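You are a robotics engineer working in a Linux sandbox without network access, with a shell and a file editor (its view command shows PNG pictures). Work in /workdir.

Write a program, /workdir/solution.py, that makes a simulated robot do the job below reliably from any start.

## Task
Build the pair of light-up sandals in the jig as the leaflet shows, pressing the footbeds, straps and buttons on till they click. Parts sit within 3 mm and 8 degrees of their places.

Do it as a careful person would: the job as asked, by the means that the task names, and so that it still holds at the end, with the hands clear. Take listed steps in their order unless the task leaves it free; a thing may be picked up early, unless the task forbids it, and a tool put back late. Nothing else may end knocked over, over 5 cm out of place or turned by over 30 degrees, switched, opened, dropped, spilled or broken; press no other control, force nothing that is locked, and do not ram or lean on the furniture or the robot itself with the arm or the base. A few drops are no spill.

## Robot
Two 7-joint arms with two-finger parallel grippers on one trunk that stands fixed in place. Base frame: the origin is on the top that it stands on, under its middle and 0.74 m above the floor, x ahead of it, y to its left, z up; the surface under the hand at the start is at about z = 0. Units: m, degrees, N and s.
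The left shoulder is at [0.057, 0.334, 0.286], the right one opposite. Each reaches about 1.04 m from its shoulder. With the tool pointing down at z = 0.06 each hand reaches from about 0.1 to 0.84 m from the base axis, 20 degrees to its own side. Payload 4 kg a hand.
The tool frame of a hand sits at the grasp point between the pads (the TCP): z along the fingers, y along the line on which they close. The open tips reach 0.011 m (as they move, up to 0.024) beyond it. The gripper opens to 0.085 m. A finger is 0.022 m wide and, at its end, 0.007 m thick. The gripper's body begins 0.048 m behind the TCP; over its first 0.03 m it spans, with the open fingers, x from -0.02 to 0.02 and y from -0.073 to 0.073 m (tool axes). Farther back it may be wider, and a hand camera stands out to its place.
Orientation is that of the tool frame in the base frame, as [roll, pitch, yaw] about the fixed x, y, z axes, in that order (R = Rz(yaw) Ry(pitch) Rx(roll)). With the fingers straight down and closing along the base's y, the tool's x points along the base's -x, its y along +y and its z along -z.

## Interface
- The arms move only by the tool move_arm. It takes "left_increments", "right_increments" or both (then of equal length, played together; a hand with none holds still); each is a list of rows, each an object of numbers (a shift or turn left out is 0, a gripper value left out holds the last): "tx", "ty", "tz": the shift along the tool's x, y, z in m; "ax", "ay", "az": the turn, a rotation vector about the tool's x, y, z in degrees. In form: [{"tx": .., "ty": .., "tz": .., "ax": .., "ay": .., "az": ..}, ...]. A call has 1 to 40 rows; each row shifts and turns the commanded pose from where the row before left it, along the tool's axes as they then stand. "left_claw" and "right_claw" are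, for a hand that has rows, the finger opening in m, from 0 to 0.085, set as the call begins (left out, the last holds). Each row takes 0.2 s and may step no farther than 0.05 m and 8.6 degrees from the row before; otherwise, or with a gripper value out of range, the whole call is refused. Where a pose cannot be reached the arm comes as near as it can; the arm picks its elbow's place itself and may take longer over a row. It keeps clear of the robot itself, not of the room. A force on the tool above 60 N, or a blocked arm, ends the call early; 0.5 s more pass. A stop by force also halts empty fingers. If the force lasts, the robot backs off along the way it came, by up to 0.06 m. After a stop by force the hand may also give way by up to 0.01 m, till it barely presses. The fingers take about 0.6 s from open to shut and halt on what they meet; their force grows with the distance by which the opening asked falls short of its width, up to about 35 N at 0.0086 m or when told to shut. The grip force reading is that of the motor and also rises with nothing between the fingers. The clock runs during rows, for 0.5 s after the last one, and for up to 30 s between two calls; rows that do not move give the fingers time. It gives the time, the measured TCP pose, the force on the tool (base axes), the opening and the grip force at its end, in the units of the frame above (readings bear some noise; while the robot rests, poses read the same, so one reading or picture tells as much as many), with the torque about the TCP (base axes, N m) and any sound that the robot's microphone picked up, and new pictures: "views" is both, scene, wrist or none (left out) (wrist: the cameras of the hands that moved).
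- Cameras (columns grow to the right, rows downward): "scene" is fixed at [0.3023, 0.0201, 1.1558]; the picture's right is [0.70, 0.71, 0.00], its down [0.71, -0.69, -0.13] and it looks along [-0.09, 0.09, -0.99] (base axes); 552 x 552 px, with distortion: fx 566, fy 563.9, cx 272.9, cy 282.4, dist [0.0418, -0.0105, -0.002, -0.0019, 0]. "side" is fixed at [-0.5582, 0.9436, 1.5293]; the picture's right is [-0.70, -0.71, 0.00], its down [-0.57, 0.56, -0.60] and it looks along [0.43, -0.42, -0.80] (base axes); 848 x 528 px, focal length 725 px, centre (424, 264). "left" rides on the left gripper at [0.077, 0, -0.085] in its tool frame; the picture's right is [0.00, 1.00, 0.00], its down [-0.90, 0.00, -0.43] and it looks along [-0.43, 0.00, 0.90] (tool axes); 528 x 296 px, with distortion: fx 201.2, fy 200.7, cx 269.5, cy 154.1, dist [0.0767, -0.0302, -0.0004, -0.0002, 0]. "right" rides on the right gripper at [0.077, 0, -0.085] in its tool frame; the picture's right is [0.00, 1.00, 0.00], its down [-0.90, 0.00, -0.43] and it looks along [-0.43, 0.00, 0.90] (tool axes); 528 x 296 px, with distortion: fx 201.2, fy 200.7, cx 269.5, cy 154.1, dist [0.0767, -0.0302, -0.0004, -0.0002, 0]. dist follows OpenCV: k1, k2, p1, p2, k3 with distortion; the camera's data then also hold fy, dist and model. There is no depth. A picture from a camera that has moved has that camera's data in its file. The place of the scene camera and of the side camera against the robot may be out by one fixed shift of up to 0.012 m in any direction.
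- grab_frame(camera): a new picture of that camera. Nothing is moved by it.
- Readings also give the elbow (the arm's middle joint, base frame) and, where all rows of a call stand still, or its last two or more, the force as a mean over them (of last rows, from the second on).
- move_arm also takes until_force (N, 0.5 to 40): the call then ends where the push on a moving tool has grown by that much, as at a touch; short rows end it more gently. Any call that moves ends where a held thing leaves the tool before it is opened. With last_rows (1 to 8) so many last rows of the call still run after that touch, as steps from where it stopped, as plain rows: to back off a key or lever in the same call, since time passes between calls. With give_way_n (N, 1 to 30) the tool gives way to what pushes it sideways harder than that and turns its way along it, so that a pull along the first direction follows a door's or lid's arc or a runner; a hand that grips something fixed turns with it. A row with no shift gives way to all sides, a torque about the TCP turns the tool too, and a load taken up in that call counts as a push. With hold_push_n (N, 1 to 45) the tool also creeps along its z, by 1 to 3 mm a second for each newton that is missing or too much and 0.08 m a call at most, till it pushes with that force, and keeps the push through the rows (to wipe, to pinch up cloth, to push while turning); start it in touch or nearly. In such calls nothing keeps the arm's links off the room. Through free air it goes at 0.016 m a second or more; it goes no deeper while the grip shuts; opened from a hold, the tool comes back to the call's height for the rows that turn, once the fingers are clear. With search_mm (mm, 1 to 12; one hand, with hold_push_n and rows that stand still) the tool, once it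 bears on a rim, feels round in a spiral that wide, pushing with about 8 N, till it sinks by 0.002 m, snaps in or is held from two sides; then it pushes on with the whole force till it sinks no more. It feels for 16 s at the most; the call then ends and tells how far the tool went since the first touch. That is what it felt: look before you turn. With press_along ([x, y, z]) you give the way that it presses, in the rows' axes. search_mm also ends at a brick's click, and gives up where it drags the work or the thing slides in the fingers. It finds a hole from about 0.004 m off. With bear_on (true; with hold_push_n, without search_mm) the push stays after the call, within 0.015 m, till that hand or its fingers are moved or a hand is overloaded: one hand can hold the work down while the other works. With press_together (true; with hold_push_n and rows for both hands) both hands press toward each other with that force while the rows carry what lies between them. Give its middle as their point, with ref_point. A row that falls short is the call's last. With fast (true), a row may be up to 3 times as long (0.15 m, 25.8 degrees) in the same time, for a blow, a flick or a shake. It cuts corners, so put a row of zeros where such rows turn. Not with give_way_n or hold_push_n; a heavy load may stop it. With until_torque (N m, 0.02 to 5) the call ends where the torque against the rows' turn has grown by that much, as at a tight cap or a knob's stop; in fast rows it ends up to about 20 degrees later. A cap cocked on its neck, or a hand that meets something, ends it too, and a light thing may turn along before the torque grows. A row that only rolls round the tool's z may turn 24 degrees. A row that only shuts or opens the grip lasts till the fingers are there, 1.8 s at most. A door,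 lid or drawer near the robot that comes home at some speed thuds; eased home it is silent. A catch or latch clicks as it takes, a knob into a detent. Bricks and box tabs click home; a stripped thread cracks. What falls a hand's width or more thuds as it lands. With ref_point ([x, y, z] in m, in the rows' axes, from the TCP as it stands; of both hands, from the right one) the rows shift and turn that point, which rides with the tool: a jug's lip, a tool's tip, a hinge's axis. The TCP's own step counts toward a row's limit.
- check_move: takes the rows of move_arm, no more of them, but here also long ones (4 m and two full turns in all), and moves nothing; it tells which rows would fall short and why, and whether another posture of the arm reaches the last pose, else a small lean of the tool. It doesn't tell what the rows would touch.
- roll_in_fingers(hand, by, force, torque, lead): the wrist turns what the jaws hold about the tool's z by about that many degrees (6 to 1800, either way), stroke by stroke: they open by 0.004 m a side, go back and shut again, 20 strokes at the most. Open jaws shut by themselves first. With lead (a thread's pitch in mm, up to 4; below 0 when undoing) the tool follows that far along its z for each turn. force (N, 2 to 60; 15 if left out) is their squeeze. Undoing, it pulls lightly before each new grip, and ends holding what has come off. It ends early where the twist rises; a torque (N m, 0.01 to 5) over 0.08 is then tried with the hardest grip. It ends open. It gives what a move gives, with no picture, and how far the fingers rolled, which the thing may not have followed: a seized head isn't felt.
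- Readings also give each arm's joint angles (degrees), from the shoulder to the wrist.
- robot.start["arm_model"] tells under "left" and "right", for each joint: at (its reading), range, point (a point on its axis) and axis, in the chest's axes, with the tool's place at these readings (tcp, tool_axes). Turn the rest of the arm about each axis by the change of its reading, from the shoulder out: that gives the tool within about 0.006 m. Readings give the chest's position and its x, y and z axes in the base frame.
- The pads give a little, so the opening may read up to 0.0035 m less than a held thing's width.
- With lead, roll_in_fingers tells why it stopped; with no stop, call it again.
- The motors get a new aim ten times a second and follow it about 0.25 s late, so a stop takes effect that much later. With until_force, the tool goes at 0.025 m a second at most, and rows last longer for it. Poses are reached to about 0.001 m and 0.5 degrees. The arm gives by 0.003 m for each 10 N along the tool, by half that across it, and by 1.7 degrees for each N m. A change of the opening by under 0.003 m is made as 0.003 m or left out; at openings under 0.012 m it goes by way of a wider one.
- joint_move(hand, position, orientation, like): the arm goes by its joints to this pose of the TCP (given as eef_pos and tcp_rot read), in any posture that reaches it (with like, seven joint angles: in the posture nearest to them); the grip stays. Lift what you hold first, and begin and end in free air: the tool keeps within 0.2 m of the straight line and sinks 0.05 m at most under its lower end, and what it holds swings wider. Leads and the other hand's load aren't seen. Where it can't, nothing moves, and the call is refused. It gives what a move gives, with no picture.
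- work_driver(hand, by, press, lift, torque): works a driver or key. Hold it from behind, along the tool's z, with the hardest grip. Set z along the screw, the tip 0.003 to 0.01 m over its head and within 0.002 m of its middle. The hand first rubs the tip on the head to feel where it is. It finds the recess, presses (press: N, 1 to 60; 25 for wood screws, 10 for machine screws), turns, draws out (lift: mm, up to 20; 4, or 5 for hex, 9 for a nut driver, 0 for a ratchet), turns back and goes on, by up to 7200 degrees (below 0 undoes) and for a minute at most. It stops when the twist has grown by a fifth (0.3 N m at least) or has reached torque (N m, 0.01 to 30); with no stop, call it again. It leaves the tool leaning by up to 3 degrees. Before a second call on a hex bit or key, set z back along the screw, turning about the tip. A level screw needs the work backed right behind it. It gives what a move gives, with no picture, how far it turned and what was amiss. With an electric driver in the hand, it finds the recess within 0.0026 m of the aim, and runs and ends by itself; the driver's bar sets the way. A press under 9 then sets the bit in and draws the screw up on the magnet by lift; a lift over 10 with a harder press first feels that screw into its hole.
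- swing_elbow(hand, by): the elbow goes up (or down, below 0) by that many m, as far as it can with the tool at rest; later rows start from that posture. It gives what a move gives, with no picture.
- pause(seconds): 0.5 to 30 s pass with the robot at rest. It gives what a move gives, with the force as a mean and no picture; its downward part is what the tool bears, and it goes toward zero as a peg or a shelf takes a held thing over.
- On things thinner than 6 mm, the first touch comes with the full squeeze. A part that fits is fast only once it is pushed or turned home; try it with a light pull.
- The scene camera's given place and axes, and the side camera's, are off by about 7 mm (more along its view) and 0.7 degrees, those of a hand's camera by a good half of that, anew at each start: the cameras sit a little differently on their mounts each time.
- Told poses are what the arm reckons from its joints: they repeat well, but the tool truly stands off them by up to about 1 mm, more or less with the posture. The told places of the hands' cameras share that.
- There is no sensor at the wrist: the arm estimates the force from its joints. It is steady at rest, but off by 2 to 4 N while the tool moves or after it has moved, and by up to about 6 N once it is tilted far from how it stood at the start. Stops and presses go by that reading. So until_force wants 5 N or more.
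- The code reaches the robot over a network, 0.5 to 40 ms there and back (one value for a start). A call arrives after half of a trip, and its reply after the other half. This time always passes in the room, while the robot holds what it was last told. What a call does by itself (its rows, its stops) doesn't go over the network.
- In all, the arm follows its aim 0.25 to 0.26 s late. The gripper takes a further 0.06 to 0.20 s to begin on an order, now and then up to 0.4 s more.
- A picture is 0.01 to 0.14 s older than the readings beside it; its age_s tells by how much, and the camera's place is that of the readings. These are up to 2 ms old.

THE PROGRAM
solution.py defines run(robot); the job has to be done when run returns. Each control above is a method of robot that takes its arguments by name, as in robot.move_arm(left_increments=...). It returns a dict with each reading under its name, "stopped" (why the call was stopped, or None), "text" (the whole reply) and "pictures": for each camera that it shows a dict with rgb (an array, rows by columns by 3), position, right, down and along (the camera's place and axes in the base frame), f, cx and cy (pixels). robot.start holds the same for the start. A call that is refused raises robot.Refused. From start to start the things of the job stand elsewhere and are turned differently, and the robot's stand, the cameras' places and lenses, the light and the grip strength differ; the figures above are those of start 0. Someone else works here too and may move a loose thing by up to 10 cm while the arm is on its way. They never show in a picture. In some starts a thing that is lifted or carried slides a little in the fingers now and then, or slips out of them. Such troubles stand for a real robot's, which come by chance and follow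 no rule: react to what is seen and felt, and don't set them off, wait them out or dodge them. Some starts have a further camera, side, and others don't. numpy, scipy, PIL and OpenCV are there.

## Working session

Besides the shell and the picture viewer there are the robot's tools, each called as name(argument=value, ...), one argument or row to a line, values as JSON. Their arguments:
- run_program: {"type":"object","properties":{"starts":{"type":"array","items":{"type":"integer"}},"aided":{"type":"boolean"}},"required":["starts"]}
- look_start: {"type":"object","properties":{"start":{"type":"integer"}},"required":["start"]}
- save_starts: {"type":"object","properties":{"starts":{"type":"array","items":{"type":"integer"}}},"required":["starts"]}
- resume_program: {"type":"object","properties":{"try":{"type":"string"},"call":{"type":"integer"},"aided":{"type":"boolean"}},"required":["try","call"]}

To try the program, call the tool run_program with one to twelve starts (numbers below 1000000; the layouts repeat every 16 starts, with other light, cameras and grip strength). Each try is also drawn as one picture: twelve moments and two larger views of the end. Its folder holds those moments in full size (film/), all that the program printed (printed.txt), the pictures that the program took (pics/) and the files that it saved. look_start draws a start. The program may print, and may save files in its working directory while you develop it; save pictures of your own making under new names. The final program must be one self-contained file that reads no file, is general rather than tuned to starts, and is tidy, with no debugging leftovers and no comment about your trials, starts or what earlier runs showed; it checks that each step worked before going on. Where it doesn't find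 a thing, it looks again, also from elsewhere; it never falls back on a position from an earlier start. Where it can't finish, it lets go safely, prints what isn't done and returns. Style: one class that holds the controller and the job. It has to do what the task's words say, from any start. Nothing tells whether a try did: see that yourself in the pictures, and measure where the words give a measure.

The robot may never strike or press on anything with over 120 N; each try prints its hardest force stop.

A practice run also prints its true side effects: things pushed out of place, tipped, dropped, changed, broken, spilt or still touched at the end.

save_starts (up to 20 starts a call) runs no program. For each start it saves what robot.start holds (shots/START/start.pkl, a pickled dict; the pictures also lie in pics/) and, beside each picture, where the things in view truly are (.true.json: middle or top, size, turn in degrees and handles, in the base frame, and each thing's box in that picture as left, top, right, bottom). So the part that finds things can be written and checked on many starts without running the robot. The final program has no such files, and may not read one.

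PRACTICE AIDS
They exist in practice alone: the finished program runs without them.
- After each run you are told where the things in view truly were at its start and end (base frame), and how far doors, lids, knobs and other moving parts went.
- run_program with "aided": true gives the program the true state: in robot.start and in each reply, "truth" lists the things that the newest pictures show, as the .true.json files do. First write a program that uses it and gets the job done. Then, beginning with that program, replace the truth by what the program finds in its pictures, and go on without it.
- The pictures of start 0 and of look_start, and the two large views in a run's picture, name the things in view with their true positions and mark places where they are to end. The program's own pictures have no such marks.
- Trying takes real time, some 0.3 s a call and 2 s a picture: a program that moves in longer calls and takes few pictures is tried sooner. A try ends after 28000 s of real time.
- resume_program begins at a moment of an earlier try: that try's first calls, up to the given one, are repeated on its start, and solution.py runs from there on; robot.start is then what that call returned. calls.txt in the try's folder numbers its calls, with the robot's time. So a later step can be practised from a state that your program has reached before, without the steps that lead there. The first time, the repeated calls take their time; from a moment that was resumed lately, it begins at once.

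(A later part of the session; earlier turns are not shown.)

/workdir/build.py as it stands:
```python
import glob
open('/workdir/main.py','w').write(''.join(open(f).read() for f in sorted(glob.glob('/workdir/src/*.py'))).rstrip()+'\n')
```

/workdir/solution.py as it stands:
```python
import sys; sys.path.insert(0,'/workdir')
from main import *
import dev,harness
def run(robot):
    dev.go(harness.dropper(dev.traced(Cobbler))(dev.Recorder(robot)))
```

```bash
cd /workdir && python3 build.py && cp main.py solution.py && cp main.py main_035.py && sed -n 1,470p main.py
```

```text
"""Builds the pair of light-up sandals in the jig, in the order of the leaflet.

Poses are 4x4 matrices in metres; the parts' models are written in millimetres. The jig's and the
parts' frames have x to the wearer's right, y toward the toes and z up from their underside.
"""
import itertools
import math

import cv2
import numpy as np
from scipy.interpolate import CubicSpline
from scipy.spatial import ConvexHull, cKDTree
from scipy.spatial.transform import Rotation

SIDES = ("left", "right")
X, Y, Z = np.eye(3)
STEPS = ("{} outsole", "light module", "arch shank", "ball cushion", "{} footbed", "toe strap", "instep strap",
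         "heel strap", "round button", "flower button")
OPEN = 0.085
STIFFNESS = 2500.0  # N/m along the tool
PAD_STIFFNESS = 25000.0
TRAVEL_FLOOR = 0.105  # above everything on the bench and in the jig
LIFT = 0.11
MARGIN = 0.003  # between each open finger and the part
LEAST_STROKE = 0.0032  # of the fingers
SQUEEZE = 0.011  # by which the opening asked for falls short of the part
LEANS = (-38, 56)  # how far the hand can lean with its finger tips at the bench
CAMERA = np.array([[0.0, -0.9028, -0.43, 0.0768], [1.0, 0.0, 0.0, 0.0], [0.0, -0.43, 0.9028, -0.0845], [0, 0, 0, 1]])

# Hue and half its range in degrees, least saturation.
PAINTS = {"red": (2, 9, 0.5), "orange": (17, 14, 0.55), "yellow": (46, 11, 0.5), "green": (124, 22, 0.35),
          "teal": (181, 16, 0.45), "blue": (232, 26, 0.3), "pink": (339, 14, 0.3), "brown": (31, 9, 0.4)}
LABELS = ["none", "dark", "light", "hidden", *PAINTS]
HIDDEN = LABELS.index("hidden")
TINTS = np.float32([0 * Z, Z, 0 * Z, 0 * Z] + [(math.cos(math.radians(hue)), math.sin(math.radians(hue)), 0)
                                               for hue, _, _ in PAINTS.values()])
# The range of hues and the least saturation by which parts are first noticed, and the score that they must reach.
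FAMILIES = {"brown": (23, 40, 0.33, 0.55), "warm": (205, 27, 0.18, 0.38), "yellow": (38, 70, 0.35, 0.4),
            "green": (95, 155, 0.2, 0.3), "teal": (165, 200, 0.35, 0.5), "dark": (0, 0, 0, 0.62)}

SOLE = np.array([
    (3.0, -87.7), (15.2, -83.9), (25.2, -75.1), (30.5, -63.1), (31.3, -50.3), (31.0, -38.1), (30.6, -26.1),
    (31.8, -12.6), (32.3, 0.2), (33.9, 12.1), (38.3, 25.8), (38.9, 39.0), (39.0, 51.2), (35.9, 63.3), (28.2, 73.7),
    (18.0, 81.0), (6.3, 85.6), (-6.0, 87.6), (-18.5, 87.4), (-29.9, 81.8), (-36.7, 70.2), (-39.1, 56.7), (-39.2, 44.2),
    (-39.0, 30.7), (-36.9, 20.0), (-32.9, 7.3), (-32.4, -8.0), (-29.8, -20.1), (-27.7, -30.7), (-30.8, -41.9),
    (-31.4, -54.1), (-29.7, -66.9), (-21.7, -79.1), (-9.8, -86.3), (3.0, -87.7)])
NEST_X = {"left": -53.36, "right": 53.36}
NEST_FLOOR, JIG_TOP, JIG_HALF = 10.6, 15.0, (110.0, 105.0)
SOLE_TOP, BED_FLOOR = 17.9, 14.0
LEAFLET_TILT = 60


# ---------------------------------------------------------------- geometry

def turn(axis, degrees):
    return Rotation.from_rotvec(np.multiply.outer(np.radians(degrees), axis)).as_matrix()


def frame(place=(0, 0, 0), rot=None, yaw=0.0):
    pose = np.eye(4)
    pose[:3, :3], pose[:3, 3] = turn(Z, yaw) if rot is None else rot, place
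    return pose


def nudge(delta):
    return frame(delta[:3], Rotation.from_rotvec(delta[3:]).as_matrix())


def twist(pose):
    return np.r_[pose[:3, 3], Rotation.from_matrix(pose[:3, :3]).as_rotvec()]


def inv(pose):
    return np.linalg.inv(pose)


def raised(pose, by):
    return frame(by * Z) @ pose


def backed(tool, height):
    """The tool's pose at this height on its way in or out: along its own axis near the work, upright beyond that."""
    back = min(height / -tool[2, 2], 0.06)
    return raised(tool @ frame(-back * Z), height + back * tool[2, 2])


def carry(pose, points):
    return points @ pose[:3, :3].T + pose[:3, 3]


def twins(kind, pose):
    """All the poses in which a part of this kind lies as it does in the given one."""
    return [pose @ frame(yaw=yaw) for yaw in range(0, 360, kind["period"])]


def heading(pose):
    return math.degrees(math.atan2(pose[1, 0], pose[0, 0]))


def down(yaw, lean=0.0):
    """Tool pointing down with its camera looking along yaw; leaning forward lifts the camera."""
    return turn(Z, yaw) @ np.diag([-1.0, 1.0, -1.0]) @ turn(Y, lean)


def wrap(degrees, period=360.0):
    return (degrees + period / 2) % period - period / 2


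def length(v):
    return np.sqrt(np.einsum("...i,...i", v, v))


def unit(v):
    return v / np.maximum(length(v), 1e-12)[..., None]


def segment_distance(points, a, b):
    t = np.clip(((points - a) * np.subtract(b, a)).sum(-1) / (np.subtract(b, a) ** 2).sum(-1), 0, 1)
    return length(points - a - t[..., None] * np.subtract(b, a))


def best_of(results):
    return max(results, key=lambda result: result[0])


def middle_of(image):
    moments = cv2.moments(image)
    return np.array([moments["m10"], moments["m01"]]) / moments["m00"]


def tip_reach(opening):
    """How far the finger tips stand beyond the TCP at this opening."""
    return np.sqrt(0.0575 ** 2 - (opening / 2 - 0.0055) ** 2) - 0.0333


def tip_height(tool, width):
    """Height of the lowest point of the round finger tips as they straddle something of this width."""
    corners = itertools.product((-0.0063, 0.0063), np.multiply((-1, 1), width / 2 + MARGIN + 0.008), [tip_reach(width)])
    return carry(tool, np.array(list(corners)) - 0.0047 * Z)[:, 2].min() - 0.0047


def middle(kind, pose):
    return carry(pose, kind["middle"])


def is_small(kind):
    return np.ptp(kind["model"]["dots"]) < 0.045


def on_bench(pose):
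    return pose[2, 2] > 0.9999 and abs(pose[2, 3]) < 0.001


def landing(kind, grip, width, share=1.0):
    """The best way to put down a part in this grip, within a share of the leans: its cost, pose and fall.

    A small part rights itself from a fair tilt, though a fall may topple it. A tall one topples at a slight tilt, and
    an arch that is stood on one foot rolls right over."""
    wanted = math.degrees(math.atan2(grip[0, 2], -grip[2, 2]))
    roll = math.degrees(math.asin(grip[1, 2].clip(-0.57, 0.57)))
    options, spares = [], (0, 14, 28) if is_small(kind) else (0,)
    for spare in spares:
        lean = np.clip(wanted - np.clip(wanted, -spare, spare), *np.multiply(LEANS, share))
        rest = frame(rot=down(0) @ turn(X, -roll) @ turn(Y, lean)) @ grip
        rest = frame([*-middle(kind, rest)[:2], -carry(rest, kind["corners"])[:, 2].min()]) @ rest
        tilt, fall = abs(wanted - lean), max(-tip_height(rest @ inv(grip), width), 0)
        risk = 4 * (kind["middle"][2] > 0.02 and tilt > 7) + 7 * ("rolls" in kind and abs(rest[2, 0]) > 0.57)
        options.append((tilt / 12 - min(tilt, spares[-1]) / 18 + fall / 0.003 + risk, rest, fall))
    return min(options, key=lambda option: option[0])


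def rolled(kind, pose, degrees=180):
    """The part's pose after a turn about its long axis; by default it is overturned."""
    return pose @ frame(kind["middle"], turn(Y, degrees)) @ frame(-kind["middle"])


def depth_in(kind, points):
    """How deep these points, given in the part's frame, lie within its convex hull."""
    return -(points @ kind["facets"][:, :3].T + kind["facets"][:, 3]).max(1)


def toppled(kind, pose):
    """The nearest pose to this one in which the part would rest on level ground."""
    normals, centre = kind["facets"][:, :3], middle(kind, pose)
    feet = kind["middle"] - normals * (kind["facets"] @ [*kind["middle"], 1])[:, None]
    normals = normals[depth_in(kind, feet) > -1e-5] @ pose[:3, :3].T
    rot = Rotation.align_vectors([-Z], [normals[normals[:, 2].argmin()]])[0].as_matrix()
    return frame(centre, rot) @ frame(-centre) @ pose


# ---------------------------------------------------------------- models

def circle(radius, count=24):
    angle = np.arange(count) * 2 * np.pi / count
    return np.c_[np.cos(angle), np.sin(angle)] * np.reshape(radius, (-1, 1))


def oblong(width, depth, corner=0.0):
    """Counter-clockwise outline of a rectangle with round corners."""
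    angle = np.radians(np.add.outer([0, 90, 180, 270], [0, 30, 60, 90] if corner else [45]).ravel())
    signs = np.repeat([[1, 1], [-1, 1], [-1, -1], [1, -1]], len(angle) // 4, axis=0)
    return signs * (np.array([width, depth]) / 2 - corner) + corner * np.c_[np.cos(angle), np.sin(angle)]


def grown(outline, by):
    sides = unit(np.roll(outline, -1, 0) - outline)
    along = unit(sides + np.roll(sides, 1, 0))
    return outline + by * np.c_[along[:, 1], -along[:, 0]] / (along * sides).sum(1, keepdims=True)


def level(outline, z):
    return np.c_[outline, np.full(len(outline), z)]


def skin(rings, labels):
    """Faces between successive counter-clockwise rings; labels is broadcast over (ring, corner)."""
    rings = np.array(rings)
    turned = np.roll(rings, -1, axis=1)
    quads = np.stack([rings[:-1], turned[:-1], turned[1:], rings[1:]], 2)
    codes = np.vectorize(LABELS.index)(np.broadcast_to(labels, quads.shape[:2]))
    return quads.reshape(-1, 4, 3), codes.ravel()


def prism(outline, low, high, label, bevel=0.0, spine=None):
    """Upright prism; its ends are fanned out from the spine, by default from the middle."""
    spine = np.tile(outline.mean(0), (len(outline), 1)) if spine is None else spine
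    rings = [level(spine, low), level(outline, low), level(outline, high - bevel)]
    rings += [level(grown(outline, -bevel), high)] if bevel else []
    return skin(rings + [level(spine, high)], label)


def shape(solids, rims=()):
    """A model: solids with labelled faces, and rims that have the darker side on their left."""
    quads, labels = (np.concatenate(column) for column in zip(*solids))
    keys = [tuple(corner) for corner in np.round(quads.reshape(-1, 3) * 1000).astype(int)]
    ends = [keys[i - i % 4 + (i + 1) % 4] for i in range(len(keys))]
    owner = {pair: i // 4 for i, pair in enumerate(zip(keys, ends))}
    adjoining = np.array([owner.get(pair, i // 4) for i, pair in enumerate(zip(ends, keys))]).reshape(-1, 4)
    lines = np.concatenate([np.stack([rim, np.roll(rim, -1, 0)], 1) for rim in rims] + [np.zeros((0, 2, 3))])
    edges = np.concatenate([np.stack([quads, np.roll(quads, -1, 1)], 2).reshape(-1, 2, 3), lines])
    dots = (edges[:, :1] + np.linspace(0, 1, 12)[:, None] * np.diff(edges, axis=1)).reshape(-1, 3)
    dots = dots[np.unique(np.round(dots / 2.5), axis=0, return_index=True)[1]]
    return dict(quads=quads / 1000, labels=labels, adjoining=adjoining, rims=lines / 1000, dots=dots / 1000)


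def squashed(model, grip, share):
    """The model as it looks in this grip when the fingers have squeezed it to a share of its width."""
    squeeze = inv(grip) @ np.diag([1, share, 1, 1]) @ grip
    return dict(model, **{key: carry(squeeze, model[key]) for key in ("quads", "rims", "dots")})


def sole_outline(side, by=0.0):
    points = CubicSpline(np.arange(len(SOLE)), SOLE, bc_type="periodic")(np.arange(0, len(SOLE) - 1, 0.5))
    points = grown(points, by)
    return points if side == "right" else points[::-1] * [-1, 1]


def sole_spine(outline):
    return np.c_[np.zeros(len(outline)), outline[:, 1].clip(-55, 50)]


def jig_shape():
    solids = []
    for side, x in NEST_X.items():
        rim = sole_outline(side, 0.64)
        rings = [level(grown(rim, 8), JIG_TOP), level(rim, JIG_TOP), level(rim, NEST_FLOOR),
                 level(sole_spine(rim), NEST_FLOOR)]
        solids.append(skin(np.array(rings) + [x, 0, 0], [["dark"], ["dark"], ["light"]]))
    plate = np.stack(np.meshgrid(np.linspace(-1, 1, 60), np.linspace(-1, 1, 60)), -1).reshape(-1, 2)
    plate = level(plate[abs(plate).max(1) > 0.9] * JIG_HALF, JIG_TOP)
    lugs = [level(oblong(16, 24, 6) + [x, -85], 10) for x in (-118, 118)]
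    return dict(shape(solids), dots=np.vstack([plate, *lugs]) / 1000,
                plate=shape([prism(oblong(*np.multiply(JIG_HALF, 2), 6), 0, JIG_TOP, "dark")]))


def pockets():
    """Outlines of the light's, the shank's and the cushion's pocket."""
    return [oblong(21.4, 28.4, 3) + [0, -56.6], oblong(13.3, 39.4, 3) + [0, -11.1], circle(17.77, 32) + [0, 41.5]]


def outsole_shape(side, filled=0):
    """The outsole's rims, without those of the pockets that are filled."""
    slots = [oblong(13.6, 4.6) + [0, -83.2]]
    for x, y, span in ((34.14, 39.4, 17.6), (27.1, -3.0, 17.6), (26.7, -53.6, 13.6)):
        slots += [oblong(4.6, span) + [sign * x, y] for sign in (-1, 1)]
    rims = [level(pocket, BED_FLOOR) for pocket in pockets()[filled:]] + [level(slot, SOLE_TOP) for slot in slots]
    outline = sole_outline(side)
    return shape([prism(outline, 0, BED_FLOOR - 0.5, "hidden", spine=sole_spine(outline))],
                 rims + [level(outline[::-1], SOLE_TOP)])


def outsole_colours(side):
    """What shows of the outsole's brown layer: its underside and the floors of its pockets."""
    outline = sole_outline(side)
    return shape([skin([level(sole_spine(outline), 0), level(outline, 0)], "brown"),
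                  *(prism(grown(pocket, -2), 9, 10, "brown") for pocket in pockets())])


def footbed_shape(side):
    outline = sole_outline(side, -9.45)
    return shape([prism(outline, 0, 9.65, "teal", 0.8, sole_spine(outline))])


def bow(half_span, foot, knee, crown, power):
    """Points and outward normals of an arch on two straight legs, from its right foot to its left."""
    angle = np.linspace(0, np.pi, 19)
    x, rise = np.sign(np.cos(angle)) * abs(np.cos(angle)) ** power, abs(np.sin(angle)) ** power
    points = np.vstack([[half_span, foot], np.c_[half_span * x, knee + (crown - knee) * rise], [-half_span, foot]])
    along = unit(np.gradient(points, axis=0))
    along[:2], along[-2:] = (0, 1), (0, -1)
    return points, np.c_[along[:, 1], -along[:, 0]]


def band(path, outward, wide, widths, bead, body, trim):
    """A strap along a path, with a piping of radius `bead` on both edges."""
    angle = np.radians([-40, 0, 45, 90, 135, 180, 220])
    rings = []
    for point, out, width in zip(path, outward, widths):
        half = np.c_[bead * np.cos(angle), width / 2 - bead + bead * np.sin(angle)]
        half[[0, -1], 0] = 1.62, -1.62
        section = np.vstack([half, -half])
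        rings.append(point + section[:, :1] * out + section[:, 1:] * wide)
    return skin([np.tile(path[0], (14, 1)), *rings, np.tile(path[-1], (14, 1))], ([trim] * 6 + [body]) * 2)


def arch_shape(half_span, crown, boss, stud, body, trim):
    points, outward = bow(half_span, 10.2, 17.2, crown, 0.85)
    widths = 19.2 + 4.7 * (points[:, 1] - 10.2) / (crown - 10.2)
    return shape([band(np.insert(points, 1, 0, 1), np.insert(outward, 1, 0, 1), Y, widths, 1.9, body, trim),
                  prism(circle(7.5, 16), crown, boss, body), prism(circle(3.05, 16), boss, stud, "light", 1.0),
                  *(prism(oblong(3.2, 15.9) + [x, 0], 0, 10.2, body) for x in (-half_span, half_span))])


def heel_shape():
    points, outward = bow(26.72, -18.8, -10.1, 17.0, 1.0)
    legs = [oblong(3.2, 12.1) + [x, 12.75] for x in (-26.72, 26.72)] + [oblong(12.1, 3.2) + [0, -17]]
    return shape([band(level(-points, 37.6), level(outward, 0), Z, np.full(len(points), 20.2), 1.1, "orange", "blue"),
                  *(prism(leg, 0, 29.5, "orange") for leg in legs)])


def light_shape():
    marks = [circle(6.5), oblong(9, 3.4) + [0, 10.1], oblong(9, 3.4) - [0, 10.1]]
    return shape([prism(oblong(20, 27, 3.1), 0, 8.55, "green", 0.7), prism(circle(6.5), 8.55, 8.7, "light")],
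                 [level(mark[::-1], 8.7) for mark in marks])


def flower_shape():
    angle = np.radians(wrap(np.arange(48) * 7.5, 60))
    petals = circle(6.35 * np.cos(angle) + np.sqrt(4.66 ** 2 - (6.35 * np.sin(angle)) ** 2), 48)
    return shape([prism(petals, 5.3, 9.5, "yellow"), prism(circle(7.5), 0, 5.3, "yellow"),
                  prism(circle(3.5), 9.5, 10, "light")])


def leaflet_print():
    """How dark the leaflet's print is, against its mean, in squares of 5 mm from its lower left corner."""
    sheet = np.zeros((60, 84), np.float32)
    for row, column in itertools.product(range(3), range(4)):
        ink = 1.6 if (row, column) in ((2, 0), (0, 2), (0, 3)) else 1
        cv2.ellipse(sheet, (11 + 21 * column, round(7.6 + 17.6 * row)), (8, 5), 0, 0, 360, ink, -1)
    sheet[2:15, 67:81], sheet[54:58, 2:62] = 1.6, 0.6
    return sheet - sheet.mean()


def finger_shape(opening):
    """The two pads in the tool's frame, with the links behind them."""
    half, tip = 500 * opening + 0.35, 1000 * tip_reach(opening) - 0.9
    solids = []
    for sign in (-1, 1):
        inner, outer = sorted([sign * half, sign * (half + 7.7)])
        quads, labels = prism(oblong(21.9, 37, 4.7) + [0, tip - 18.5], inner, outer, "dark")
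        solids += [(quads[..., [0, 2, 1]] * [1, -1, 1], labels),
                   prism(oblong(28, 40) + [0, sign * (half + 20)], -70, tip - 33, "hidden"),
                   prism(oblong(18, 14) + [0, sign * (half + 12)], -40, tip - 14, "hidden")]
    return shape(solids)


def part_kinds():
    """What the program knows of each kind of part, by name.

    seat: its (y, z) on the outsole. entry, inside: how far above its seat it first meets the sandal, and is surely
    past the rim. period: the turn after which it looks the same. grip: where the finger tips are while they fit it.
    handles: the middles of the faces by which it can be fetched. force: how hard it is pushed home in the grip; inlays
    get no push. top: (y, z) and opening of the finger tips to press on it or, for an inlay, on it and its rim."""
    def kind(model, family, seat, heights, period, grips, force, top, **more):
        grips = [(np.array(grip[:3]) / 1000, grip[3] / 1000, grip[4]) for grip in grips]
        paints = [LABELS[label] for label in set(model["labels"]) if LABELS[label] in PAINTS]
        hull = ConvexHull(model["quads"].reshape(-1, 3))
        return dict(model=model, colours=model, family=family, paints=paints, period=period, facets=hull.equations,
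                    corners=hull.points[hull.vertices], middle=(hull.min_bound + hull.max_bound) / 2,
                    seat=np.array([0, *seat]) / 1000, entry=heights[0] / 1000, inside=heights[1] / 1000, grip=grips[0],
                    handles=grips[1:], force=force, clicks=force > 10, top=np.array(top) / 1000) | more

    def slab(outline, height, paint, bevel):
        return shape([prism(outline, 0, height, paint, bevel)])

    def arch(half_span, crown, boss, stud, body, trim, y):
        grips = [(0, 0, crown - 10.8, 23.8, 0), (0, 0, crown - 2.8, 23.8, 0), (0, 0, 18, 2 * half_span + 3.2, 90),
                 *((x, 0, 9, 3.6, 90) for x in (-half_span, half_span))]
        model = arch_shape(half_span, crown, boss, stud, body, trim)
        return kind(model, "warm", (y, 7.9), (10, 5.5), 180, grips, 26, (0, stud, 0), rolls=True)

    heel_wall = [(*(turn(Z, angle) @ [0, -26, 37] + 10 * Y), 5.5, angle) for angle in range(-60, 61, 30)]
    kinds = {
        "light module": kind(light_shape(), "green", (-56.6, 5), (9, 6), 180,
                             [(0, 4, 4, 20, 90), *((0, y, 4.3, 20, 90) for y in (0, -9, 9)),
                              *((x, 0, 4.3, 27, 0) for x in (0, -6, 6))], 0, (0, 9, 15)),
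        "arch shank": kind(slab(oblong(12, 38, 2.7), 8.6, "dark", 1.4), "dark", (-11.1, 5), (9, 6), 180,
                           [(0, 0, 3.3, 12, 90), (0, 0, 4.3, 38, 0), *((0, y, 4.3, 12, 90) for y in (0, -12, 12))],
                           0, (0, 9, 0), reversible=True),
        "ball cushion": kind(slab(circle(17, 32), 8.6, "pink", 1.3), "warm", (41.5, 5), (9, 6), 30,
                             [(0, 0, 4, 34, 90), (0, 0, 4.3, 34, 90)], 0, (0, 9, 26), reversible=True),
        "toe strap": arch(34.15, 41.9, 44.3, 48.6, "orange", "blue", 39.4),
        "instep strap": arch(27.15, 52.8, 55.4, 59.5, "blue", "orange", -3),
        "heel strap": kind(heel_shape(), "warm", (-66.3, 7.9), (10, 3), 360,
                           [(0, 10, 28, 56.7, 90), (0, 11, 33, 56.7, 90), *heel_wall], 26, (4, 47.7, 45)),
        "round button": kind(slab(circle(7.8), 10.4, "red", 0.6), "warm", (-3, 63.3), (4.1, 1.1), 30,
                             [(0, 0, 3, 15.6, 90), (0, 0, 5.2, 15.6, 90)], 26, (0, 10.4, 0), stud="instep strap"),
        "flower button": kind(flower_shape(), "yellow", (39.4, 52.2), (4.3, 1.3), 60,
                              [(0, 0, 3, 20.3, 0), (0, 0, 7.4, 20.3, 0), (0, 0, 7.4, 22, 90)],
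                              26, (0, 10, 0), stud="toe strap")}
    for side in SIDES:
        kinds[side + " outsole"] = kind(
            outsole_shape(side), "brown", (0, 0), (JIG_TOP - NEST_FLOOR, 1.4), 360,
            [(0, -3, 8, 65.5, 90), (0, -3, 11, 65.5, 90), *((x, -11, 16, 25.5, 90) for x in (-19.5, 19.5))],
            4, (-3, SOLE_TOP, 52), paints=["brown"], colours=outsole_colours(side))
        kinds[side + " footbed"] = kind(
            footbed_shape(side), "teal", (0, BED_FLOOR), (SOLE_TOP - BED_FLOOR, 0.9), 360,
            [(0, -5, 4.8, 47, 90), (0, -5, 4.8, 47, 90), (0, 40, 4.8, 59, 90), (0, -50, 4.8, 44, 90)],
            26, (-5, 9.65, 0))
    return {name: dict(kind, name=name) for name, kind in kinds.items()}


class Cobbler:
    def __init__(self, robot):
        self.robot = robot
        self.troubles = (RuntimeError, ArithmeticError, ValueError, robot.Refused)
        self.reading = robot.start
        self.random = np.random.default_rng(0)
        self.held = None
        self.straddle = OPEN
        self.clicked = False
        self.active = None
        self.arms = {hand: self.read_arm(hand) for hand in SIDES}
        self.aim = {hand: self.tool(hand) for hand in SIDES}
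        self.resting = {hand: self.balls(hand, self.joints(hand)[None], OPEN) for hand in SIDES}
        self.mount = {hand: inv(self.aim[hand]) @ self.told_camera(robot.start["pictures"][hand]) for hand in SIDES}
        self.kinds = part_kinds()
        self.jig_model = jig_shape()
        self.jig = None
        self.leaflet = None
        self.loose = []
        self.sandals = {side: {} for side in SIDES}
        self.cells = np.array([(x, y, 0) for x in np.arange(-0.6, 0.61, 0.03) for y in np.arange(-0.33, 0.31, 0.03)])
        self.unseen = np.where((abs(self.cells[:, 0]) < 0.58) & (abs(self.cells[:, 1]) < 0.26), 1.0, 0.1)
        self.interest = np.ones(len(self.cells))
        self.last_place = None
        self.fallen = False
        self.doubted = 0 * Z  # the way up in which a part has turned out not to lie
        self.shunned = []
        self.hindrance = None
        self.daring = 0.0  # how much the choice of a hold is left to chance

    # ------------------------------------------------------------ kinematics

    def read_arm(self, hand):
        model = self.robot.start["arm_model"][hand]
        chest = np.array(self.robot.start["chest position"])
        arm = dict(at=np.radians(model["at"]), range=np.radians(model["range"]), point=model["point"] + chest,
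                   axis=unit(np.array(model["axis"])), tool=frame(model["tcp"] + chest, self.tool(hand)[:3, :3]))
        arm["range"][2] = -1.4, 1.4  # beyond this the shoulder passes its singular posture
```

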